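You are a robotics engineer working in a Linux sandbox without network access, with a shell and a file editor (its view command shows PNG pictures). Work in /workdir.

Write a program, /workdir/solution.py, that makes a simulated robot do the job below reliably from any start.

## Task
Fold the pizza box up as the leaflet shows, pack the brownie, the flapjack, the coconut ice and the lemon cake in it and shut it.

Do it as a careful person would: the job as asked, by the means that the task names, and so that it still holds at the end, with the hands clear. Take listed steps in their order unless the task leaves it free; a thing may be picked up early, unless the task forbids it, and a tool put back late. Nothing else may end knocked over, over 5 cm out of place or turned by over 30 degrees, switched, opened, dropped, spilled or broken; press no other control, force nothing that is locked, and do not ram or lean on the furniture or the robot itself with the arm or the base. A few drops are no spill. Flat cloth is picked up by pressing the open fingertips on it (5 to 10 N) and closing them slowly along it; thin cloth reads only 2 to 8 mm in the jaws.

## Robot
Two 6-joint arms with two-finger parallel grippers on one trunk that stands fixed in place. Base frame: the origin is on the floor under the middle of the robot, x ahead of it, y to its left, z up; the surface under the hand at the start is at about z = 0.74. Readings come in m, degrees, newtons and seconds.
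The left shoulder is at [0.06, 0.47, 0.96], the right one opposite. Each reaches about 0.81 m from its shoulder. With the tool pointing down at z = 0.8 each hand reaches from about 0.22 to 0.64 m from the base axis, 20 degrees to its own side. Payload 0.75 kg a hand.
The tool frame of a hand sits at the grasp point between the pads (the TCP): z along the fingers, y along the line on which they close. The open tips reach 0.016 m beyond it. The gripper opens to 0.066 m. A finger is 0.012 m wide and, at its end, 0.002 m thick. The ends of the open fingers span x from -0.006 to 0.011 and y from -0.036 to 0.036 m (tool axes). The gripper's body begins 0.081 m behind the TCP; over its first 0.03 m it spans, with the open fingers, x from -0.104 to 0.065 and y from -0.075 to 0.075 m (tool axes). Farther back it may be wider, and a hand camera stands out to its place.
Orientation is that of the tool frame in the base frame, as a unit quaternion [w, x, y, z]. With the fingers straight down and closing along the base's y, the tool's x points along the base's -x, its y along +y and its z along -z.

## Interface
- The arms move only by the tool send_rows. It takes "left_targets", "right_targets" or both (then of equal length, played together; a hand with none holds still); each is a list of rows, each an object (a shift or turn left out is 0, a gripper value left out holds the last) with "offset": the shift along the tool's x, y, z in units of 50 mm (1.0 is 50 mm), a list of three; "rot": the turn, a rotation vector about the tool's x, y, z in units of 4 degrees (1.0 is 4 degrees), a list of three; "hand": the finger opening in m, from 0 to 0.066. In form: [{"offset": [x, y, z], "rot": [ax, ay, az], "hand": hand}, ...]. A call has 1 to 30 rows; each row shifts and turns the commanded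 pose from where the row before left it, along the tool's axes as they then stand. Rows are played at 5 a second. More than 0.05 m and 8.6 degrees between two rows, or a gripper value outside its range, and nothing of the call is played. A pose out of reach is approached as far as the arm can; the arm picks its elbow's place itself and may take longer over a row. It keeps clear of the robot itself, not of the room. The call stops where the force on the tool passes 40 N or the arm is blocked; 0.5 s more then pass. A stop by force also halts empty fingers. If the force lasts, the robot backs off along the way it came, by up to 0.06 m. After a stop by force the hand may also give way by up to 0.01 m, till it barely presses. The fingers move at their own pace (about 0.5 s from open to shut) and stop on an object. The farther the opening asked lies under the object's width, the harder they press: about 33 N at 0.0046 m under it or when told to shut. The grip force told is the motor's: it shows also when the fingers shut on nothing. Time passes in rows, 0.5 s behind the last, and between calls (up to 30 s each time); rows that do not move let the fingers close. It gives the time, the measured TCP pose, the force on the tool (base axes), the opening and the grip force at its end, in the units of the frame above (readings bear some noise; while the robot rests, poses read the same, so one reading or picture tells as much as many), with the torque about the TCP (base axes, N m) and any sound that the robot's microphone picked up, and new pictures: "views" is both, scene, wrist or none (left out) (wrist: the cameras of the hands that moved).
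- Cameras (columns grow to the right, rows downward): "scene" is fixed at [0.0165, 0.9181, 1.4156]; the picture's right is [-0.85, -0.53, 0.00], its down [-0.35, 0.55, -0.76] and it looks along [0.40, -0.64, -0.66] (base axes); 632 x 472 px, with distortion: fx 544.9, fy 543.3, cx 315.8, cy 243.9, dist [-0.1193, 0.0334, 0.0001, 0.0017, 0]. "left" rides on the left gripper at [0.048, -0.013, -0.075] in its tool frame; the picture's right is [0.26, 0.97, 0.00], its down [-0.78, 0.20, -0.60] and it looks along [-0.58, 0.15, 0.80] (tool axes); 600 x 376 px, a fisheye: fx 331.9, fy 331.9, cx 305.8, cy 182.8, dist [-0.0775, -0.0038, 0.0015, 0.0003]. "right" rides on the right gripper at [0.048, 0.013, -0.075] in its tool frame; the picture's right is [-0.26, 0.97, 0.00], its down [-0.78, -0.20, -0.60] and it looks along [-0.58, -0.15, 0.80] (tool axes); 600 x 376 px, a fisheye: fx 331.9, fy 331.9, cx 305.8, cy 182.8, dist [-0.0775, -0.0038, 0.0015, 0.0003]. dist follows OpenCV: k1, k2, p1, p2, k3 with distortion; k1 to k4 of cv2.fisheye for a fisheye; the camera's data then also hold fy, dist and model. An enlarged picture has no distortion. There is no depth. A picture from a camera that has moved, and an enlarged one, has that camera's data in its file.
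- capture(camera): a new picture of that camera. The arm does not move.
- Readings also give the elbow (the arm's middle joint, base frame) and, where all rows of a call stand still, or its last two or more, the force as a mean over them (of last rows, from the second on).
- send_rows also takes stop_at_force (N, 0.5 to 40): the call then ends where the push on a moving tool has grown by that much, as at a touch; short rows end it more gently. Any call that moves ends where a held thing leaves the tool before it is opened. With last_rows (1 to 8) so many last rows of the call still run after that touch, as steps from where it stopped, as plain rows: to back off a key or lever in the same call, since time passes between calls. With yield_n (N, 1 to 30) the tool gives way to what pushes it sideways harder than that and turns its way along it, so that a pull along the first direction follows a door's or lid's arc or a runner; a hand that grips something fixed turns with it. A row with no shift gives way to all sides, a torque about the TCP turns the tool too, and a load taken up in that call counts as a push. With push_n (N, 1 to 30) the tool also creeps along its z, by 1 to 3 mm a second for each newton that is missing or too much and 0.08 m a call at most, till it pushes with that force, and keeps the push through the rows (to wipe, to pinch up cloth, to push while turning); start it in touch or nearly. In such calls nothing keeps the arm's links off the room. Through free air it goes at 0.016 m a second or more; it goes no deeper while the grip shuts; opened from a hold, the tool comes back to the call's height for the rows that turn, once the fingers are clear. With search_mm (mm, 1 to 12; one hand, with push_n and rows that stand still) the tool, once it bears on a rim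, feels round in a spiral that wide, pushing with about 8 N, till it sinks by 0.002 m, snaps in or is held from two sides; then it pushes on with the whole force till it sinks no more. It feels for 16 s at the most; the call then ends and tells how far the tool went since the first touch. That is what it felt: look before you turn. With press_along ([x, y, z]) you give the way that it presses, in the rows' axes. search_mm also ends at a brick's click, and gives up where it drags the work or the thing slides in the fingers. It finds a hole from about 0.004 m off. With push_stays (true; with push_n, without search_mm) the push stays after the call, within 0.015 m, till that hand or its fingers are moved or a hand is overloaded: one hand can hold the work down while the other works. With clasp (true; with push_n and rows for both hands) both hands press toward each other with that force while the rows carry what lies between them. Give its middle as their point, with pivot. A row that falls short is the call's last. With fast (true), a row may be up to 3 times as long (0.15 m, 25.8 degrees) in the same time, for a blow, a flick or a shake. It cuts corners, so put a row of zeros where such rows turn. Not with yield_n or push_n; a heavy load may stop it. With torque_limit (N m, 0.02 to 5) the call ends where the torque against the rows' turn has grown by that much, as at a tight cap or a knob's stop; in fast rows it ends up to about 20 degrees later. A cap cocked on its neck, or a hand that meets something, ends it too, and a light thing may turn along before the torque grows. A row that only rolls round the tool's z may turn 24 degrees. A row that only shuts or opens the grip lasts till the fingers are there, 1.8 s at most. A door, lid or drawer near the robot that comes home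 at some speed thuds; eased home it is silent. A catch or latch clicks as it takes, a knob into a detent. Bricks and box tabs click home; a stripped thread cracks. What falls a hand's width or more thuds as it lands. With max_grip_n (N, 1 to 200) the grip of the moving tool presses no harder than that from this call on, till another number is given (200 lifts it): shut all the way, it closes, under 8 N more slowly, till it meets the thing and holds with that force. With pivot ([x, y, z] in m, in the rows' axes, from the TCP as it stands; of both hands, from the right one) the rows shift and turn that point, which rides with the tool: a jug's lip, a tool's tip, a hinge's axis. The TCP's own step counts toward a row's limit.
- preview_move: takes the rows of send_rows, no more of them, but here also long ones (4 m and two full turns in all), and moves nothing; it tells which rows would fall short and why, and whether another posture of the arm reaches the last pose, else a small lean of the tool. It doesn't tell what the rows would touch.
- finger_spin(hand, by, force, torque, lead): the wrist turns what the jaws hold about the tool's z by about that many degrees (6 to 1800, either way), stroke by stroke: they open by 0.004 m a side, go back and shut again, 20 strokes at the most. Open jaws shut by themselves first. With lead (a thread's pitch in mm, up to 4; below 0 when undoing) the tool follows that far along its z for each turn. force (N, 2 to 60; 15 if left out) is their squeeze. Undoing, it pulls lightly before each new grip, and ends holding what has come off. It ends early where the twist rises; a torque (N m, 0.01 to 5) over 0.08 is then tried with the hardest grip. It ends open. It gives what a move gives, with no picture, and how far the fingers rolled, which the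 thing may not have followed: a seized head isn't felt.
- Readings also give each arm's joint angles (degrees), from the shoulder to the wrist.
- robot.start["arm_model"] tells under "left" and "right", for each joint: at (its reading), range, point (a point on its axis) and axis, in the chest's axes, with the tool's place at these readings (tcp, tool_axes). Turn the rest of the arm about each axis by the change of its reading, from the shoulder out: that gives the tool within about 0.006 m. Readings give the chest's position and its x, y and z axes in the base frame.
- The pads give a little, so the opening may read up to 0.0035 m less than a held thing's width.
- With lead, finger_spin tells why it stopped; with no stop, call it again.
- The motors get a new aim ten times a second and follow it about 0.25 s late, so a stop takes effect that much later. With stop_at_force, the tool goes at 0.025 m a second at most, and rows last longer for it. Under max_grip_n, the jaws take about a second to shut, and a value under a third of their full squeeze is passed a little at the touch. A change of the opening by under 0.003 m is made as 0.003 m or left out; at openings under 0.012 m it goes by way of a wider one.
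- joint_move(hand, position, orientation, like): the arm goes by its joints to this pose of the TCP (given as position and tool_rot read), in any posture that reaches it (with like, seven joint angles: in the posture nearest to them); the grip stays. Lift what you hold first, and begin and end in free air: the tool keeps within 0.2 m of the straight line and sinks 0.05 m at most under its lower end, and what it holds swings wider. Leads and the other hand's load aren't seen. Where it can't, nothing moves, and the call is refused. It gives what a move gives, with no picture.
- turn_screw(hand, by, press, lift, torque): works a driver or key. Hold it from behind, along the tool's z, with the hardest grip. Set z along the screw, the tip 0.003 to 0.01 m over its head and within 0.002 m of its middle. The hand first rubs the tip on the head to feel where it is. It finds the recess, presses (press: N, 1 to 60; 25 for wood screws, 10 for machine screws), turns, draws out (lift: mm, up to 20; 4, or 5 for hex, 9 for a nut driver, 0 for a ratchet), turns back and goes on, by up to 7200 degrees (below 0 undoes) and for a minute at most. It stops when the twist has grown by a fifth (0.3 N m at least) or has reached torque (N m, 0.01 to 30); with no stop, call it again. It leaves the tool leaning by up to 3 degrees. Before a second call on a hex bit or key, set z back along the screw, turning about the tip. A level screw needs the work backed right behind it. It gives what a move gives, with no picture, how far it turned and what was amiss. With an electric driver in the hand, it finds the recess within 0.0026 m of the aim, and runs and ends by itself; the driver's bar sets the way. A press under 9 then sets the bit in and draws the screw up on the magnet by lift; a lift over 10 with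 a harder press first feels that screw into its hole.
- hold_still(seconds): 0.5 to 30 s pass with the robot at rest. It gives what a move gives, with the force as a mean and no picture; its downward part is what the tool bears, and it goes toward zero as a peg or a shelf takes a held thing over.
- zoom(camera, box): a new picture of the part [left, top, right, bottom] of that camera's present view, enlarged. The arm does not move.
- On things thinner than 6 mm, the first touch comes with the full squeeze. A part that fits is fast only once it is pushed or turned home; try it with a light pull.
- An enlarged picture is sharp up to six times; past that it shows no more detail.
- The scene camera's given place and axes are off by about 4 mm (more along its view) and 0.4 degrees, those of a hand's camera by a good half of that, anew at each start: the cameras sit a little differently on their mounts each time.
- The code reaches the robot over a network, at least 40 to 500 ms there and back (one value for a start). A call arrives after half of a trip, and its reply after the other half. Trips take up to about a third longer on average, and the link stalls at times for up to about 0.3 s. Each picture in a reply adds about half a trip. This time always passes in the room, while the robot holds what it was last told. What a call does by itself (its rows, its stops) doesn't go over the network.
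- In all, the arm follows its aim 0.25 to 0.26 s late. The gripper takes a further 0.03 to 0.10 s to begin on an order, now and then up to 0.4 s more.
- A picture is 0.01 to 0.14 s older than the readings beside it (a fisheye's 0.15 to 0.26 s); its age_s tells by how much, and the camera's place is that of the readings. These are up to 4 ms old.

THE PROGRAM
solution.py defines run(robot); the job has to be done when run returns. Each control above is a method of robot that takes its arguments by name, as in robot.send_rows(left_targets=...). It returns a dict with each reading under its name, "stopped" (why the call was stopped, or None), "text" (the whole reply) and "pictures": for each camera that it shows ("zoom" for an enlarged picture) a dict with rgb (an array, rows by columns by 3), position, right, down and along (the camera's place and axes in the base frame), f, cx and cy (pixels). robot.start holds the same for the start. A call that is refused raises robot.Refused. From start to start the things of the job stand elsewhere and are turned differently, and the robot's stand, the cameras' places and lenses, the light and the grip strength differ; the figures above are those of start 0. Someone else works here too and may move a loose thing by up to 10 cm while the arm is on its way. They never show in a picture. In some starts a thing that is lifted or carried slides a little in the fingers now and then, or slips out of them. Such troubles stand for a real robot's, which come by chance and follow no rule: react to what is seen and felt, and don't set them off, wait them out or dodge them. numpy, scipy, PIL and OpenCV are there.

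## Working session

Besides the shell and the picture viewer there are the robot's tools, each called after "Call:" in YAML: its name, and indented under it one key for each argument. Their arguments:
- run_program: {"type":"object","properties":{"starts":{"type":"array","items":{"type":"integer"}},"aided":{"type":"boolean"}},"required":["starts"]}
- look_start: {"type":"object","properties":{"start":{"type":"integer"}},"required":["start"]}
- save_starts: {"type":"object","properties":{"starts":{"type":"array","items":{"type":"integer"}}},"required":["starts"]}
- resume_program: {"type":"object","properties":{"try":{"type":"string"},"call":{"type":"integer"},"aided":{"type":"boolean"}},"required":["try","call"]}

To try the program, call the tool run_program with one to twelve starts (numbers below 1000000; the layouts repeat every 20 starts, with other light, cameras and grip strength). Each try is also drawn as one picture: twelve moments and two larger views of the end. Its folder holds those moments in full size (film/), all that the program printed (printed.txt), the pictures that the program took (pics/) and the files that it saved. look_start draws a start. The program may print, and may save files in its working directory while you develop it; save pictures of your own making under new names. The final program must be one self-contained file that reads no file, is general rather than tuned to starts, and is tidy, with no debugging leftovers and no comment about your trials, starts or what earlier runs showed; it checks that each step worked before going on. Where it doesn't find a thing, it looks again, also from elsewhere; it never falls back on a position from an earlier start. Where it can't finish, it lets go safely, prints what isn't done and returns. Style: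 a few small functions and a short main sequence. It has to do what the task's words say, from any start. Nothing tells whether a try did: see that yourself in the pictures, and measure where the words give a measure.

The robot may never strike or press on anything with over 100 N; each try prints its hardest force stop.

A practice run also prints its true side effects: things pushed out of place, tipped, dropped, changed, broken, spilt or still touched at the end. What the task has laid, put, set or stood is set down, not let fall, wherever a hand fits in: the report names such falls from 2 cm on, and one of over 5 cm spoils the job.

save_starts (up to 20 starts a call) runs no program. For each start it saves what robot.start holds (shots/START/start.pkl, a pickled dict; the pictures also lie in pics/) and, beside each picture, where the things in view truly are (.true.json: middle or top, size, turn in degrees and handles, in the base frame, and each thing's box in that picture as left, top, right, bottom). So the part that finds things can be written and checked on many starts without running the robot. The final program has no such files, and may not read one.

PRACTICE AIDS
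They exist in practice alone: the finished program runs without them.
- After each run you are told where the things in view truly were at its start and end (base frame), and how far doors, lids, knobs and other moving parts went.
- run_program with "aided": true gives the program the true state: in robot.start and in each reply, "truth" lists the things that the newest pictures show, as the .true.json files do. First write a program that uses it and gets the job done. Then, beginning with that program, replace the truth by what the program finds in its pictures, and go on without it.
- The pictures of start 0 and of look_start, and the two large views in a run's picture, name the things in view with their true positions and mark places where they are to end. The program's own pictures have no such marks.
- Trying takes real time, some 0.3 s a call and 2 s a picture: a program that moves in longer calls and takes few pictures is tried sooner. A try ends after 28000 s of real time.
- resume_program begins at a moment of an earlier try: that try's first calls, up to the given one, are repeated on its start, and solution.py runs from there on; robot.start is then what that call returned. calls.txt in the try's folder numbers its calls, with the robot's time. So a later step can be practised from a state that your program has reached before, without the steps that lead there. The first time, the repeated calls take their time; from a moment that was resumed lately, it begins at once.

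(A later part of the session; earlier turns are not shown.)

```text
truly, at the end (base frame, m): pizza box middle [0.328, 0.088, 0.741], turned -1.0 degrees; pizza box back wall middle [0.33, 0.18, 0.767], turned to 87.6 degrees (shut 90.0, open 0.0); feeding bottle middle [0.54, -0.58, 0.793], turned -90.0 degrees; pizza box lid middle [0.328, 0.095, 0.791], turned to 93.3 degrees (shut 90.0, open 0.0); square cake slab middle [0.46, -0.115, 0.744], turned 72.0 degrees; feeding bottle middle [0.54, -0.67, 0.793], turned -110.0 degrees; pizza box left side middle [0.241, 0.09, 0.767], turned to 89.4 degrees (shut 90.0, open 0.0); pizza box right lid wing middle [0.41, 0.09, 0.771], turned to 87.9 degrees (shut 90.0, open 0.0); pizza box right side middle [0.414, 0.086, 0.767], turned to 89.4 degrees (shut 90.0, open 0.0); pizza box wall top middle [0.326, -0.001, 0.793], turned to 76.9 degrees (shut 90.0, open 0.0)
truly, parts that move: pizza box left side turns from 90 (shut) to 0 (open) degrees: 0 at the start, 0 to 133.1 on the way, 89.4 at the end; pizza box left front ear turns from 90 (shut) to 0 (open) degrees: -0 at the start, -0.3 to 142.4 on the way, 89.6 at the end; pizza box left back ear turns from 90 (shut) to 0 (open) degrees: 0 at the start, -1.1 to 163.1 on the way, 89.6 at the end; pizza box front wall turns from 90 (shut) to 0 (open) degrees: -0 at the start, -1.7 to 90.6 on the way, 89.6 at the end; pizza box wall top turns from 90 (shut) to 0 (open) degrees: -0 at the start, -0.2 to 80 on the way, 76.9 at the end; pizza box inner wall turns from 90 (shut) to 0 (open) degrees: 0 at the start, -0.2 to 147.6 on the way, 102.1 at the end; pizza box back wall turns from 90 (shut) to 0 (open) degrees: -0 at the start, -1.1 to 90.7 on the way, 87.6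 at the end; pizza box left lid wing turns from 90 (shut) to 0 (open) degrees: 0 at the start, 0 to 153.4 on the way, 87.9 at the end

start 165: the program ran to its end; ended at 1791 s after 975 calls; force stops 0; side effects: none; picture: runs/072_start165/film.png
truly, at the start (base frame, m): pizza box middle [0.361, 0.29, 0.741], turned -7.0 degrees; brownie middle [0.432, -0.156, 0.759], turned -169.0 degrees; pizza box inside top [0.361, 0.292, 0.743], turned -7.0 degrees; flapjack middle [0.516, -0.139, 0.759], turned -168.0 degrees; coconut ice middle [0.412, -0.058, 0.759], turned -165.0 degrees; lemon cake middle [0.497, -0.041, 0.759], turned -169.0 degrees; pizza box wall top middle [0.344, 0.145, 0.741], turned to -0.0 degrees (shut 90.0, open 0.0); pizza box front wall middle [0.348, 0.173, 0.741], turned to -0.0 degrees (shut 90.0, open 0.0); pizza box inner wall middle [0.341, 0.116, 0.741], turned to 0.0 degrees (shut 90.0, open 0.0); pizza box left front ear middle [0.236, 0.186, 0.741], turned to -0.0 degrees (shut 90.0, open 0.0); pizza box right front ear middle [0.459, 0.16, 0.741], turned to -0.0 degrees (shut 90.0, open 0.0); pizza box left side middle [0.25, 0.303, 0.741], turned to 0.0 degrees (shut 90.0, open 0.0); pizza box right side middle [0.473, 0.277, 0.741], turned to 0.0 degrees (shut 90.0, open 0.0); square cake slab middle [0.464, -0.099, 0.744], turned -169.0 degrees; pizza box back wall middle [0.375, 0.406, 0.741], turned to -0.0 degrees (shut 90.0, open 0.0); pizza box left back ear middle [0.264, 0.419, 0.741], turned to 0.0 degrees (shut 90.0, open 0.0)
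truly, at the end (base frame, m): pizza box middle [0.295, 0.072, 0.741], turned 8.0 degrees; feeding bottle middle [0.49, -0.58, 0.793], turned -90.0 degrees; pizza box back wall middle [0.281, 0.164, 0.767], turned to 87.7 degrees (shut 90.0, open 0.0); feeding bottle middle [0.49, -0.67, 0.793], turned -110.0 degrees; pizza box lid middle [0.293, 0.079, 0.789], turned to 94.5 degrees (shut 90.0, open 0.0); square cake slab middle [0.464, -0.099, 0.744], turned -169.0 degrees; pizza box wall top middle [0.308, -0.015, 0.793], turned to 76.5 degrees (shut 90.0, open 0.0); pizza box right side middle [0.38, 0.085, 0.767], turned to 89.6 degrees (shut 90.0, open 0.0); pizza box front wall middle [0.308, -0.019, 0.767], turned to 89.6 degrees (shut 90.0, open 0.0); pizza box left side middle [0.209, 0.059, 0.767], turned to 89.7 degrees (shut 90.0, open 0.0); pizza box inner wall middle [0.307, -0.012, 0.769], turned to 102.4 degrees (shut 90.0, open 0.0); feeding bottle middle [0.49, -0.76, 0.793], turned -70.0 degrees; leaflet middle [0.681, 0.378, 0.873], turned -96.0 degrees
truly, parts that move: pizza box wall top turns from 90 (shut) to 0 (open) degrees: -0 at the start, -0.3 to 79.7 on the way, 76.5 at the end; pizza box front wall turns from 90 (shut) to 0 (open) degrees: -0 at the start, -1.3 to 92.8 on the way, 89.6 at the end; pizza box inner wall turns from 90 (shut) to 0 (open) degrees: 0 at the start, -0.1 to 143 on the way, 102.4 at the end; pizza box left front ear turns from 90 (shut) to 0 (open) degrees: -0 at the start, -4.9 to 141.1 on the way, 89.6 at the end; pizza box right front ear turns from 90 (shut) to 0 (open) degrees: -0 at the start, -2.1 to 140.2 on the way, 89.6 at the end; pizza box left side turns from 90 (shut) to 0 (open) degrees: 0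 at the start, 0 to 136.4 on the way, 89.7 at the end; pizza box right side turns from 90 (shut) to 0 (open) degrees: 0 at the start, 0 to 135.1 on the way, 89.6 at the end; pizza box back wall turns from 90 (shut) to 0 (open) degrees: -0 at the start, -1.4 to 90.7 on the way, 87.7 at the end

start 166: the program ran to its end; ended at 1856 s after 1033 calls; force stops 0; side effects: none; picture: runs/072_start166/film.png
truly, at the start (base frame, m): pizza box middle [0.29, 0.121, 0.741], turned -19.0 degrees; brownie middle [0.414, -0.094, 0.759], turned 24.0 degrees; pizza box inside top [0.29, 0.122, 0.743], turned -19.0 degrees; flapjack middle [0.336, -0.13, 0.759], turned 26.0 degrees; coconut ice middle [0.456, -0.185, 0.759], turned 28.0 degrees; lemon cake middle [0.378, -0.221, 0.759], turned 25.0 degrees; square cake slab middle [0.396, -0.157, 0.744], turned 25.0 degrees; pizza box right side middle [0.396, 0.085, 0.741], turned to 0.0 degrees (shut 90.0, open 0.0); pizza box right front ear middle [0.358, -0.026, 0.741], turned to -0.0 degrees (shut 90.0, open 0.0); pizza box front wall middle [0.252, 0.01, 0.741], turned to -0.0 degrees (shut 90.0, open 0.0); pizza box wall top middle [0.243, -0.018, 0.741], turned to -0.0 degrees (shut 90.0, open 0.0); pizza box inner wall middle [0.234, -0.045, 0.741], turned to 0.0 degrees (shut 90.0, open 0.0); pizza box right back ear middle [0.433, 0.196, 0.741], turned to 0.0 degrees (shut 90.0, open 0.0); pizza box back wall middle [0.327, 0.232, 0.741], turned to -0.0 degrees (shut 90.0, open 0.0); pizza box left side middle [0.183, 0.156, 0.741], turned to 0.0 degrees (shut 90.0, open 0.0); pizza box left front ear middle [0.146, 0.045, 0.741], turned to -0.0 degrees (shut 90.0, open 0.0)
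truly, at the end (base frame, m): pizza box middle [0.312, 0.035, 0.741], turned 9.0 degrees; pizza box inside top [0.312, 0.037, 0.743], turned 9.0 degrees; square cake slab middle [0.396, -0.157, 0.744], turned 25.0 degrees; feeding bottle middle [0.44, -0.68, 0.793], turned -90.0 degrees; pizza box back wall middle [0.298, 0.127, 0.767], turned to 87.7 degrees (shut 90.0, open 0.0); pizza box wall top middle [0.326, -0.052, 0.793], turned to 74.4 degrees (shut 90.0, open 0.0); pizza box front wall middle [0.326, -0.056, 0.767], turned to 89.8 degrees (shut 90.0, open 0.0); pizza box inner wall middle [0.325, -0.049, 0.769], turned to 105.8 degrees (shut 90.0, open 0.0); feeding bottle middle [0.44, -0.77, 0.793], turned -110.0 degrees; pizza box lid middle [0.311, 0.042, 0.789], turned to 94.5 degrees (shut 90.0, open 0.0)
truly, parts that move: pizza box right side turns from 90 (shut) to 0 (open) degrees: 0 at the start, 0 to 134.8 on the way, 89.6 at the end; pizza box right front ear turns from 90 (shut) to 0 (open) degrees: -0 at the start, -1.8 to 139.5 on the way, 89.6 at the end; pizza box front wall turns from 90 (shut) to 0 (open) degrees: -0 at the start, -1.6 to 90.5 on the way, 89.8 at the end; pizza box wall top turns from 90 (shut) to 0 (open) degrees: -0 at the start, -0.3 to 79.8 on the way, 74.4 at the end; pizza box inner wall turns from 90 (shut) to 0 (open) degrees: 0 at the start, -0.3 to 154.6 on the way, 105.8 at the end; pizza box right back ear turns from 90 (shut) to 0 (open) degrees: 0 at the start, -2 to 162.6 on the way, 89.8 at the end; pizza box back wall turns from 90 (shut) to 0 (open) degrees: -0 at the start, -1.2 to 90.7 on the way, 87.7 at the end; pizza box left side turns from 90 (shut) to 0 (open) degrees: 0 at the start, 0 to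 134.3 on the way, 89.6 at the end

start 172: the program ran to its end; ended at 1615 s after 1058 calls; force stops 0; side effects: none; picture: runs/072_start172/film.png
truly, at the start (base frame, m): pizza box middle [0.294, 0.282, 0.741], turned 30.0 degrees; brownie middle [0.269, -0.095, 0.759], turned 129.0 degrees; pizza box inside top [0.293, 0.284, 0.743], turned 30.0 degrees; flapjack middle [0.324, -0.161, 0.759], turned 131.0 degrees; coconut ice middle [0.346, -0.031, 0.759], turned 133.0 degrees; lemon cake middle [0.401, -0.097, 0.759], turned 130.0 degrees; leaflet middle [0.674, 0.336, 0.873], turned -83.0 degrees; pizza box right side middle [0.391, 0.338, 0.741], turned to -0.0 degrees (shut 90.0, open 0.0); pizza box right front ear middle [0.45, 0.237, 0.741], turned to -0.0 degrees (shut 90.0, open 0.0); pizza box right back ear middle [0.332, 0.439, 0.741], turned to 0.0 degrees (shut 90.0, open 0.0); pizza box front wall middle [0.353, 0.181, 0.741], turned to -0.0 degrees (shut 90.0, open 0.0); square cake slab middle [0.335, -0.096, 0.744], turned 130.0 degrees; pizza box wall top middle [0.367, 0.156, 0.741], turned to -0.0 degrees (shut 90.0, open 0.0); pizza box inner wall middle [0.382, 0.131, 0.741], turned to -0.0 degrees (shut 90.0, open 0.0); pizza box back wall middle [0.235, 0.383, 0.741], turned to -0.0 degrees (shut 90.0, open 0.0); pizza box left front ear middle [0.256, 0.124, 0.741], turned to -0.0 degrees (shut 90.0, open 0.0)
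truly, at the end (base frame, m): pizza box middle [0.365, 0.15, 0.741], turned -1.0 degrees; feeding bottle middle [0.44, -0.58, 0.793], turned -90.0 degrees; pizza box back wall middle [0.367, 0.242, 0.767], turned to 88.2 degrees (shut 90.0, open 0.0); feeding bottle middle [0.44, -0.67, 0.793], turned -110.0 degrees; pizza box lid middle [0.366, 0.156, 0.79], turned to 93.3 degrees (shut 90.0, open 0.0); pizza box left lid wing middle [0.283, 0.155, 0.77], turned to 87.9 degrees (shut 90.0, open 0.0); pizza box left side middle [0.279, 0.152, 0.767], turned to 89.5 degrees (shut 90.0, open 0.0); square cake slab middle [0.34, -0.101, 0.744], turned 127.0 degrees; pizza box right lid wing middle [0.448, 0.152, 0.77], turned to 87.9 degrees (shut 90.0, open 0.0); pizza box right side middle [0.452, 0.148, 0.767], turned to 89.5 degrees (shut 90.0, open 0.0); feeding bottle middle [0.44, -0.76, 0.793], turned -70.0 degrees; pizza box wall top middle [0.364, 0.061, 0.793], turned to 77.8 degrees (shut 90.0, open 0.0); pizza box inner wall middle [0.364, 0.065, 0.769], turned to 101.2 degrees (shut 90.0, open 0.0); leaflet middle [0.674, 0.336, 0.873], turned -83.0 degrees; pizza box front wall middle [0.364, 0.058, 0.767], turned to 89.6 degrees (shut 90.0, open 0.0)
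truly, parts that move: pizza box right side turns from 90 (shut) to 0 (open) degrees: -0 at the start, -0 to 136.6 on the way, 89.5 at the end; pizza box right front ear turns from 90 (shut) to 0 (open) degrees: -0 at the start, -4.1 to 141.8 on the way, 89.6 at the end; pizza box right back ear turns from 90 (shut) to 0 (open) degrees: 0 at the start, -4.1 to 163.5 on the way, 93.5 at the end; pizza box front wall turns from 90 (shut) to 0 (open) degrees: -0 at the start, -1.8 to 94.6 on the way, 89.6 at the end; pizza box wall top turns from 90 (shut) to 0 (open) degrees: -0 at the start, -0.2 to 81 on the way, 77.8 at the end; pizza box inner wall turns from 90 (shut) to 0 (open) degrees: -0 at the start, -0.4 to 145.8 on the way, 101.2 at the end; pizza box back wall turns from 90 (shut) to 0 (open) degrees: -0 at the start, -1 to 90.7 on the way, 88.2 at the end; pizza box left front ear turns from 90 (shut) to 0 (open) degrees: -0 at the start, -2.4 to 141.5 on the way, 89.6 at the end

start 174: the program ran to its end; ended at 1410 s after 898 calls; force stops 0; side effects: none; picture: runs/072_start174/film.png
truly, at the start (base frame, m): pizza box middle [0.38, 0.279, 0.741], turned 8.0 degrees; brownie middle [0.574, -0.059, 0.759], turned -20.0 degrees; pizza box inside top [0.38, 0.281, 0.743], turned 8.0 degrees; flapjack middle [0.493, -0.029, 0.759], turned -19.0 degrees; coconut ice middle [0.54, -0.153, 0.759], turned -16.0 degrees; lemon cake middle [0.459, -0.123, 0.759], turned -20.0 degrees; square cake slab middle [0.516, -0.091, 0.744], turned -20.0 degrees; pizza box inner wall middle [0.405, 0.106, 0.741], turned to 0.0 degrees (shut 90.0, open 0.0); pizza box wall top middle [0.401, 0.135, 0.741], turned to -0.0 degrees (shut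 90.0, open 0.0); pizza box left front ear middle [0.286, 0.147, 0.741], turned to -0.0 degrees (shut 90.0, open 0.0); pizza box left side middle [0.269, 0.263, 0.741], turned to 0.0 degrees (shut 90.0, open 0.0); pizza box front wall middle [0.397, 0.163, 0.741], turned to -0.0 degrees (shut 90.0, open 0.0); pizza box back wall middle [0.364, 0.395, 0.741], turned to -0.0 degrees (shut 90.0, open 0.0); pizza box left back ear middle [0.253, 0.379, 0.741], turned to 0.0 degrees (shut 90.0, open 0.0); pizza box right side middle [0.491, 0.295, 0.741], turned to 0.0 degrees (shut 90.0, open 0.0); pizza box right front ear middle [0.508, 0.179, 0.741], turned to -0.0 degrees (shut 90.0, open 0.0)
truly, at the end (base frame, m): pizza box middle [0.355, 0.075, 0.742], turned -11.0 degrees; pizza box inside top [0.355, 0.077, 0.743], turned -11.0 degrees; pizza box left lid wing middle [0.315, 0.319, 0.761], turned to 85.3 degrees (shut 90.0, open 0.0); pizza box lid flap middle [0.414, 0.396, 0.759], turned to 58.5 degrees (shut 90.0, open 0.0); pizza box lid middle [0.397, 0.301, 0.741], turned to 0.0 degrees (shut 90.0, open 0.0); pizza box right lid wing middle [0.479, 0.289, 0.761], turned to 86.7 degrees (shut 90.0, open 0.0); pizza box left back ear middle [0.309, 0.17, 0.771], turned to 97.0 degrees (shut 90.0, open 0.0); feeding bottle middle [0.49, -0.63, 0.793], turned -90.0 degrees; pizza box back wall middle [0.376, 0.191, 0.742], turned to -0.0 degrees (shut 90.0, open 0.0); pizza box right back ear middle [0.433, 0.147, 0.772], turned to 96.9 degrees (shut 90.0, open 0.0); pizza box left side middle [0.266, 0.092, 0.767], turned to 81.4 degrees (shut 90.0, open 0.0); pizza box wall top middle [0.331, -0.05, 0.782], turned to 9.7 degrees (shut 90.0, open 0.0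); leaflet middle [0.655, 0.358, 0.873], turned -94.0 degrees; feeding bottle middle [0.49, -0.72, 0.793], turned -110.0 degrees; pizza box inner wall middle [0.335, -0.031, 0.798], turned to 90.7 degrees (shut 90.0, open 0.0); pizza box front wall middle [0.335, -0.032, 0.761], turned to 48.1 degrees (shut 90.0, open 0.0)
truly, parts that move: pizza box inner wall turns from 90 (shut) to 0 (open) degrees: 0 at the start, -0.1 to 154.7 on the way, 90.7 at the end; pizza box wall top turns from 90 (shut) to 0 (open) degrees: -0 at the start, -0.5 to 22 on the way, 9.7 at the end; pizza box left front ear turns from 90 (shut) to 0 (open) degrees: -0 at the start, -9.1 to 142.4 on the way, 80.8 at the end; pizza box left side turns from 90 (shut) to 0 (open) degrees: 0 at the start, 0 to 139 on the way, 81.4 at the end; pizza box front wall turns from 90 (shut) to 0 (open) degrees: -0 at the start, -3 to 90.9 on the way, 48.1 at the end; pizza box back wall turns from 90 (shut) to 0 (open) degrees: -0 at the start, -8.4 to 0.3 on the way, -0 at the end; pizza box left back ear turns from 90 (shut) to 0 (open) degrees: 0 at the start, -9.1 to 164.4 on the way, 97 at the end; pizza box right side turns from 90 (shut) to 0 (open) degrees: 0 at the start, 0 to 134.8 on the way, 79.2 at the end

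start 175: the program ran to its end; ended at 1982 s after 1068 calls; force stops 1, the hardest at 41 N; side effects: none; picture: runs/072_start175/film.png
truly, at the start (base frame, m): pizza box middle [0.295, 0.323, 0.741], turned -2.0 degrees; brownie middle [0.407, -0.15, 0.759], turned -137.0 degrees; pizza box inside top [0.295, 0.325, 0.743], turned -2.0 degrees; flapjack middle [0.469, -0.091, 0.759], turned -136.0 degrees; coconut ice middle [0.338, -0.077, 0.759], turned -133.0 degrees; lemon cake middle [0.401, -0.018, 0.759], turned -136.0 degrees; pizza box right side middle [0.407, 0.32, 0.741], turned to 0.0 degrees (shut 90.0, open 0.0); square cake slab middle [0.404, -0.084, 0.744], turned -137.0 degrees; pizza box right front ear middle [0.404, 0.203, 0.741], turned to -0.0 degrees (shut 90.0, open 0.0); pizza box front wall middle [0.292, 0.206, 0.741], turned to -0.0 degrees (shut 90.0, open 0.0); leaflet middle [0.628, 0.344, 0.873], turned -98.0 degrees; pizza box right back ear middle [0.41, 0.437, 0.741], turned to 0.0 degrees (shut 90.0, open 0.0); pizza box inner wall middle [0.29, 0.149, 0.741], turned to 0.0 degrees (shut 90.0, open 0.0); pizza box wall top middle [0.291, 0.177, 0.741], turned to -0.0 degrees (shut 90.0, open 0.0); pizza box back wall middle [0.298, 0.44, 0.741], turned to -0.0 degrees (shut 90.0, open 0.0); pizza box left side middle [0.183, 0.326, 0.741], turned to 0.0 degrees (shut 90.0, open 0.0)
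truly, at the end (base frame, m): pizza box middle [0.297, 0.108, 0.741], turned -24.0 degrees; feeding bottle middle [0.44, -0.58, 0.793], turned -90.0 degrees; pizza box back wall middle [0.336, 0.192, 0.767], turned to 87.7 degrees (shut 90.0, open 0.0); feeding bottle middle [0.44, -0.67, 0.793], turned -110.0 degrees; pizza box left lid wing middle [0.224, 0.146, 0.77], turned to 87.9 degrees (shut 90.0, open 0.0); pizza box left side middle [0.218, 0.144, 0.767], turned to 89.5 degrees (shut 90.0, open 0.0); pizza box lid middle [0.3, 0.114, 0.79], turned to 93.8 degrees (shut 90.0, open 0.0); leaflet middle [0.628, 0.344, 0.873], turned -98.0 degrees; square cake slab middle [0.404, -0.084, 0.744], turned -137.0 degrees; feeding bottle middle [0.44, -0.76, 0.793], turned -70.0 degrees; pizza box right lid wing middle [0.374, 0.078, 0.77], turned to 89.3 degrees (shut 90.0, open 0.0); pizza box right side middle [0.376, 0.072, 0.767], turned to 89.5 degrees (shut 90.0, open 0.0); pizza box wall top middle [0.261, 0.027, 0.793], turned to 75.7 degrees (shut 90.0, open 0.0)
truly, parts that move: pizza box right side turns from 90 (shut) to 0 (open) degrees: 0 at the start, 0 to 134.2 on the way, 89.5 at the end; pizza box right front ear turns from 90 (shut) to 0 (open) degrees: -0 at the start, -1 to 140.3 on the way, 89.6 at the end; pizza box front wall turns from 90 (shut) to 0 (open) degrees: -0 at the start, -1.1 to 90.6 on the way, 89.7 at the end; pizza box right back ear turns from 90 (shut) to 0 (open) degrees: 0 at the start, -3.4 to 164.4 on the way, 89.8 at the end; pizza box inner wall turns from 90 (shut) to 0 (open) degrees: 0 at the start, -0.1 to 154.7 on the way, 104.1 at the end; pizza box wall top turns from 90 (shut) to 0 (open) degrees: -0 at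 the start, -0.2 to 81.5 on the way, 75.7 at the end; pizza box back wall turns from 90 (shut) to 0 (open) degrees: -0 at the start, -0.5 to 90.7 on the way, 87.7 at the end; pizza box left side turns from 90 (shut) to 0 (open) degrees: 0 at the start, 0 to 134.5 on the way, 89.5 at the end

start 177: the program ran to its end; ended at 1683 s after 1024 calls; force stops 1, the hardest at 40 N; side effects: none; picture: runs/072_start177/film.png
truly, at the start (base frame, m): pizza box middle [0.356, 0.141, 0.741], turned 31.0 degrees; brownie middle [0.446, -0.279, 0.759], turned -128.0 degrees; pizza box inside top [0.355, 0.142, 0.743], turned 31.0 degrees; flapjack middle [0.499, -0.211, 0.759], turned -127.0 degrees; coconut ice middle [0.367, -0.218, 0.759], turned -125.0 degrees; lemon cake middle [0.42, -0.15, 0.759], turned -128.0 degrees; pizza box left side middle [0.259, 0.083, 0.741], turned to 0.0 degrees (shut 90.0, open 0.0); pizza box front wall middle [0.416, 0.04, 0.741], turned to -0.0 degrees (shut 90.0, open 0.0); pizza box left front ear middle [0.32, -0.018, 0.741], turned to -0.0 degrees (shut 90.0, open 0.0); pizza box wall top middle [0.43, 0.015, 0.741], turned to -0.0 degrees (shut 90.0, open 0.0); square cake slab middle [0.433, -0.214, 0.744], turned -128.0 degrees; pizza box inner wall middle [0.445, -0.009, 0.741], turned to -0.0 degrees (shut 90.0, open 0.0); pizza box right side middle [0.452, 0.198, 0.741], turned to 0.0 degrees (shut 90.0, open 0.0); pizza box back wall middle [0.296, 0.241, 0.741], turned to -0.0 degrees (shut 90.0, open 0.0); pizza box left back ear middle [0.2, 0.183, 0.741], turned to 0.0 degrees (shut 90.0, open 0.0); pizza box right front ear middle [0.512, 0.097, 0.741], turned to -0.0 degrees (shut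 90.0, open 0.0)
truly, at the end (base frame, m): pizza box middle [0.326, 0.037, 0.741], turned -8.0 degrees; pizza box inside top [0.326, 0.039, 0.743], turned -8.0 degrees; square cake slab middle [0.433, -0.214, 0.744], turned -128.0 degrees; feeding bottle middle [0.44, -0.68, 0.793], turned -90.0 degrees; pizza box back wall middle [0.339, 0.129, 0.767], turned to 87.8 degrees (shut 90.0, open 0.0); pizza box wall top middle [0.313, -0.051, 0.793], turned to 76.9 degrees (shut 90.0, open 0.0); pizza box front wall middle [0.313, -0.054, 0.767], turned to 89.6 degrees (shut 90.0, open 0.0); pizza box inner wall middle [0.314, -0.047, 0.769], turned to 102.1 degrees (shut 90.0, open 0.0); feeding bottle middle [0.44, -0.77, 0.793], turned -110.0 degrees; pizza box lid middle [0.327, 0.044, 0.79], turned to 93.9 degrees (shut 90.0, open 0.0); pizza box left side middle [0.24, 0.049, 0.767], turned to 89.5 degrees (shut 90.0, open 0.0)
truly, parts that move: pizza box left side turns from 90 (shut) to 0 (open) degrees: 0 at the start, 0 to 138.9 on the way, 89.5 at the end; pizza box front wall turns from 90 (shut) to 0 (open) degrees: -0 at the start, -1.3 to 93.4 on the way, 89.6 at the end; pizza box left front ear turns from 90 (shut) to 0 (open) degrees: -0 at the start, -9 to 141.3 on the way, 89.6 at the end; pizza box wall top turns from 90 (shut) to 0 (open) degrees: -0 at the start, -0.3 to 79.9 on the way, 76.9 at the end; pizza box inner wall turns from 90 (shut) to 0 (open) degrees: -0 at the start, -0.4 to 145.8 on the way, 102.1 at the end; pizza box right side turns from 90 (shut) to 0 (open) degrees: 0 at the start, 0 to 139.4 on the way, 89.6 at the end; pizza box back wall turns from 90 (shut) to 0 (open) degrees: -0 at the start, -0.5 to 90.7 on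 the way, 87.8 at the end; pizza box left back ear turns from 90 (shut) to 0 (open) degrees: 0 at the start, -9 to 163.6 on the way, 91 at the end

start 178: the program ran to its end; ended at 1863 s after 1070 calls; force stops 2, the hardest at 42 N; side effects: none; picture: runs/072_start178/film.png
truly, at the start (base frame, m): pizza box middle [0.392, 0.191, 0.741], turned 3.0 degrees; brownie middle [0.499, -0.299, 0.759], turned -117.0 degrees; pizza box inside top [0.392, 0.192, 0.743], turned 3.0 degrees; flapjack middle [0.537, -0.222, 0.759], turned -115.0 degrees; coconut ice middle [0.409, -0.255, 0.759], turned -113.0 degrees; lemon cake middle [0.448, -0.178, 0.759], turned -116.0 degrees; square cake slab middle [0.473, -0.238, 0.744], turned -116.0 degrees; pizza box front wall middle [0.397, 0.074, 0.741], turned to -0.0 degrees (shut 90.0, open 0.0); pizza box wall top middle [0.398, 0.045, 0.741], turned to -0.0 degrees (shut 90.0, open 0.0); pizza box left front ear middle [0.285, 0.068, 0.741], turned to -0.0 degrees (shut 90.0, open 0.0); pizza box inner wall middle [0.399, 0.016, 0.741], turned to 0.0 degrees (shut 90.0, open 0.0); pizza box left side middle [0.28, 0.186, 0.741], turned to 0.0 degrees (shut 90.0, open 0.0); pizza box right front ear middle [0.509, 0.078, 0.741], turned to -0.0 degrees (shut 90.0, open 0.0); pizza box right side middle [0.504, 0.196, 0.741], turned to 0.0 degrees (shut 90.0, open 0.0); pizza box back wall middle [0.386, 0.308, 0.741], turned to -0.0 degrees (shut 90.0, open 0.0); pizza box left back ear middle [0.275, 0.302, 0.741], turned to 0.0 degrees (shut 90.0, open 0.0)
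truly, at the end (base frame, m): pizza box middle [0.359, 0.017, 0.741], turned -8.0 degrees; pizza box inside top [0.359, 0.018, 0.743], turned -8.0 degrees; square cake slab middle [0.473, -0.238, 0.744], turned -116.0 degrees; pizza box wall top middle [0.347, -0.071, 0.793], turned to 74.9 degrees (shut 90.0, open 0.0); pizza box front wall middle [0.346, -0.074, 0.767], turned to 89.7 degrees (shut 90.0, open 0.0); pizza box inner wall middle [0.347, -0.067, 0.769], turned to 104.5 degrees (shut 90.0, open 0.0); pizza box back wall middle [0.371, 0.109, 0.767], turned to 87.7 degrees (shut 90.0, open 0.0)
truly, parts that move: pizza box front wall turns from 90 (shut) to 0 (open) degrees: -0 at the start, -2.8 to 90.5 on the way, 89.7 at the end; pizza box wall top turns from 90 (shut) to 0 (open) degrees: -0 at the start, -0.7 to 79.7 on the way, 74.9 at the end; pizza box left front ear turns from 90 (shut) to 0 (open) degrees: -0 at the start, -7.5 to 141.8 on the way, 89.6 at the end; pizza box inner wall turns from 90 (shut) to 0 (open) degrees: 0 at the start, -0.3 to 151 on the way, 104.5 at the end; pizza box left side turns from 90 (shut) to 0 (open) degrees: 0 at the start, 0 to 138.7 on the way, 89.5 at the end; pizza box right front ear turns from 90 (shut) to 0 (open) degrees: -0 at the start, -2.3 to 142.4 on the way, 89.6 at the end; pizza box right side turns from 90 (shut) to 0 (open) degrees: 0 at the start, 0 to 134.3 on the way, 89.5 at the end; pizza box back wall turns from 90 (shut) to 0 (open) degrees: -0 at the start, -1.4 to 90.7 on the way, 87.7 at the end

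start 179: the program ran to its end; ended at 1923 s after 1142 calls; force stops 4, the hardest at 42 N; side effects: none; picture: runs/072_start179/film.png
truly, at the start (base frame, m): pizza box middle [0.308, 0.185, 0.741], turned 0.0 degrees; brownie middle [0.427, -0.08, 0.759], turned 60.0 degrees; pizza box inside top [0.308, 0.187, 0.743], turned 0.0 degrees; flapjack middle [0.385, -0.155, 0.759], turned 62.0 degrees; coconut ice middle [0.514, -0.129, 0.759], turned 64.0 degrees; lemon cake middle [0.472, -0.204, 0.759], turned 61.0 degrees; pizza box front wall middle [0.308, 0.068, 0.741], turned to -0.0 degrees (shut 90.0, open 0.0); pizza box wall top middle [0.308, 0.039, 0.741], turned to -0.0 degrees (shut 90.0, open 0.0); pizza box inner wall middle [0.308, 0.01, 0.741], turned to 0.0 degrees (shut 90.0, open 0.0); pizza box right front ear middle [0.42, 0.068, 0.741], turned to -0.0 degrees (shut 90.0, open 0.0); pizza box right side middle [0.42, 0.185, 0.741], turned to 0.0 degrees (shut 90.0, open 0.0); pizza box left front ear middle [0.196, 0.067, 0.741], turned to -0.0 degrees (shut 90.0, open 0.0); pizza box left side middle [0.196, 0.185, 0.741], turned to 0.0 degrees (shut 90.0, open 0.0); square cake slab middle [0.45, -0.142, 0.744], turned 61.0 degrees; pizza box back wall middle [0.308, 0.302, 0.741], turned to -0.0 degrees (shut 90.0, open 0.0); pizza box right back ear middle [0.42, 0.302, 0.741], turned to 0.0 degrees (shut 90.0, open 0.0)
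truly, at the end (base frame, m): pizza box middle [0.362, 0.141, 0.741], turned -1.0 degrees; pizza box back wall middle [0.364, 0.234, 0.767], turned to 87.7 degrees (shut 90.0, open 0.0); pizza box lid middle [0.362, 0.148, 0.79], turned to 94.2 degrees (shut 90.0, open 0.0); feeding bottle middle [0.44, -0.68, 0.793], turned -90.0 degrees; pizza box left lid wing middle [0.281, 0.147, 0.77], turned to 91.2 degrees (shut 90.0, open 0.0); pizza box left side middle [0.276, 0.143, 0.767], turned to 89.5 degrees (shut 90.0, open 0.0); square cake slab middle [0.45, -0.142, 0.744], turned 61.0 degrees; pizza box right lid wing middle [0.445, 0.144, 0.77], turned to 88.0 degrees (shut 90.0, open 0.0); pizza box right side middle [0.449, 0.14, 0.767], turned to 89.6 degrees (shut 90.0, open 0.0); pizza box wall top middle [0.361, 0.053, 0.793], turned to 76.0 degrees (shut 90.0, open 0.0); feeding bottle middle [0.44, -0.77, 0.793], turned -110.0 degrees; pizza box inner wall middle [0.361, 0.056, 0.769], turned to 103.2 degrees (shut 90.0, open 0.0)
truly, parts that move: pizza box front wall turns from 90 (shut) to 0 (open) degrees: -0 at the start, -1 to 93.5 on the way, 89.7 at the end; pizza box wall top turns from 90 (shut) to 0 (open) degrees: -0 at the start, -0.3 to 80.2 on the way, 76 at the end; pizza box inner wall turns from 90 (shut) to 0 (open) degrees: 0 at the start, -0.2 to 144.4 on the way, 103.2 at the end; pizza box right front ear turns from 90 (shut) to 0 (open) degrees: -0 at the start, -3.8 to 140.8 on the way, 89.6 at the end; pizza box right side turns from 90 (shut) to 0 (open) degrees: 0 at the start, 0 to 136.4 on the way, 89.6 at the end; pizza box left front ear turns from 90 (shut) to 0 (open) degrees: -0 at the start, -9.7 to 141.6 on the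 way, 89.6 at the end; pizza box left side turns from 90 (shut) to 0 (open) degrees: 0 at the start, 0 to 139.2 on the way, 89.5 at the end; pizza box back wall turns from 90 (shut) to 0 (open) degrees: -0 at the start, -1.3 to 90.7 on the way, 87.7 at the end
```

```bash
cd /workdir; ./sum.sh 174; grep -n "^---" runs/072_start174/log.txt; S=fold_front E=fold_lid ./sum.sh | cut -c1-700 | grep -v "^ front"
```

```text
#174
 survey: [2.2 0.1 0.8] cakes 0.7 4,3 5,1 6,3 5,1 @64
 sides: | [380,279,8] r39 FS=16 r79 FS=30 STOPslip r132 FS=79 | r39 NS=15 r80 NS=33 r138 NS=83 @223
 ears: | > [367,159,-8] nb=99(-7) | fb=99 | nf=81 | ff=79 @329
 front: | r37 I=10 r59 I=23 STOPslip r79 [369,189,-9] I=40 STOPslip r119 I=79 r173 T=10(-10) I=92(+9) | r33 F=11(-5) r63 F=23 r85 F=32(+4) STOPslip r86 F=48 I=75(+8) @543
 lock_front: > [335,170,23] [310,211,25] e1,-6,0 F=36(+13) I=93 [295,237,27] > [342,178,23] [318,219,26] e0,-7,0 > [341,182,23] F=48 [311,215,29] TROUBLE Trouble('the inner wall is not locked')
 lid: | > [352,78,-8] r45 fw=21(-4) ff=79(+11) r156 fw=87 | FS=80(-16) r45 nw=21 FS=79(-9) r94 nw=47 FS=79(-16) r161 nw=85 nf=81(+9) nb=97(+8) | r47 fl=22(+6) r109 fl=58(-4) @897
1:--- survey
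48:--- fold_sides
242:--- fold_ears
354:--- fold_front
607:--- lock_front
756:--- fold_lid

#160
 lock_front: > [334,170,32] STOPslip F=90 T=48(+9) I=122 nf=90 ff=90 click, click T=78 I=101 NS=89 @660
#161
 lock_front: > [332,178,33] STOPslip F=90 T=60 I=120 nf=90 FS=88 ff=90 click, click T=79 I=100 @549
#162
 lock_front: > [328,177,32] F=90 T=51(+6) I=122 NS=88 nf=90 ff=90 click, click T=78 I=101 @599
#163
 lock_front: > [350,169,16] STOPslip F=90 T=60 I=120 NS=88 nf=90 FS=88 ff=90 click, click T=78 I=101 @597
#165
 lock_front: > [329,175,32] F=90 T=59 I=120 NS=88 nf=90 FS=88 ff=90 click, click T=78 I=101 @558
#166
 lock_front: > [333,170,32] STOPslip F=90 T=55 I=121 NS=88 nf=90 FS=88 ff=90 click, click T=78 I=101 @588
#172
 lock_front: > [330,170,24] STOPslip [328,183,25] F=90 T=54 I=121 NS=88 nf=90 FS=88 ff=90 click, click T=79 I=100 @580
#174
 lock_front: > [335,170,23] [310,211,25] e1,-6,0 F=36(+13) I=93 [295,237,27] > [342,178,23] [318,219,26] e0,-7,0 > [341,182,23] F=48 [311,215,29] TROUBLE Trouble('the inner wall is not locked')
#175
 lock_front: > [325,170,24] F=90 T=58 I=120 NS=88 nf=90 FS=88 ff=90 click, click T=80 I=100 @623
#177
 lock_front: > [335,170,31] STOPslip F=90 T=59 I=120 nf=90 ff=90 click, click T=78 I=101 @585
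#178
 lock_front: > [354,172,16] F=90 T=47(+10) I=122 nf=90 FS=87 ff=90 click, click T=78 I=101 NS=89 @619
#179
 lock_front: > [325,174,32] STOPslip F=90 T=59 I=120 nf=90 FS=88 ff=90 click, click T=78 I=101 @592
```

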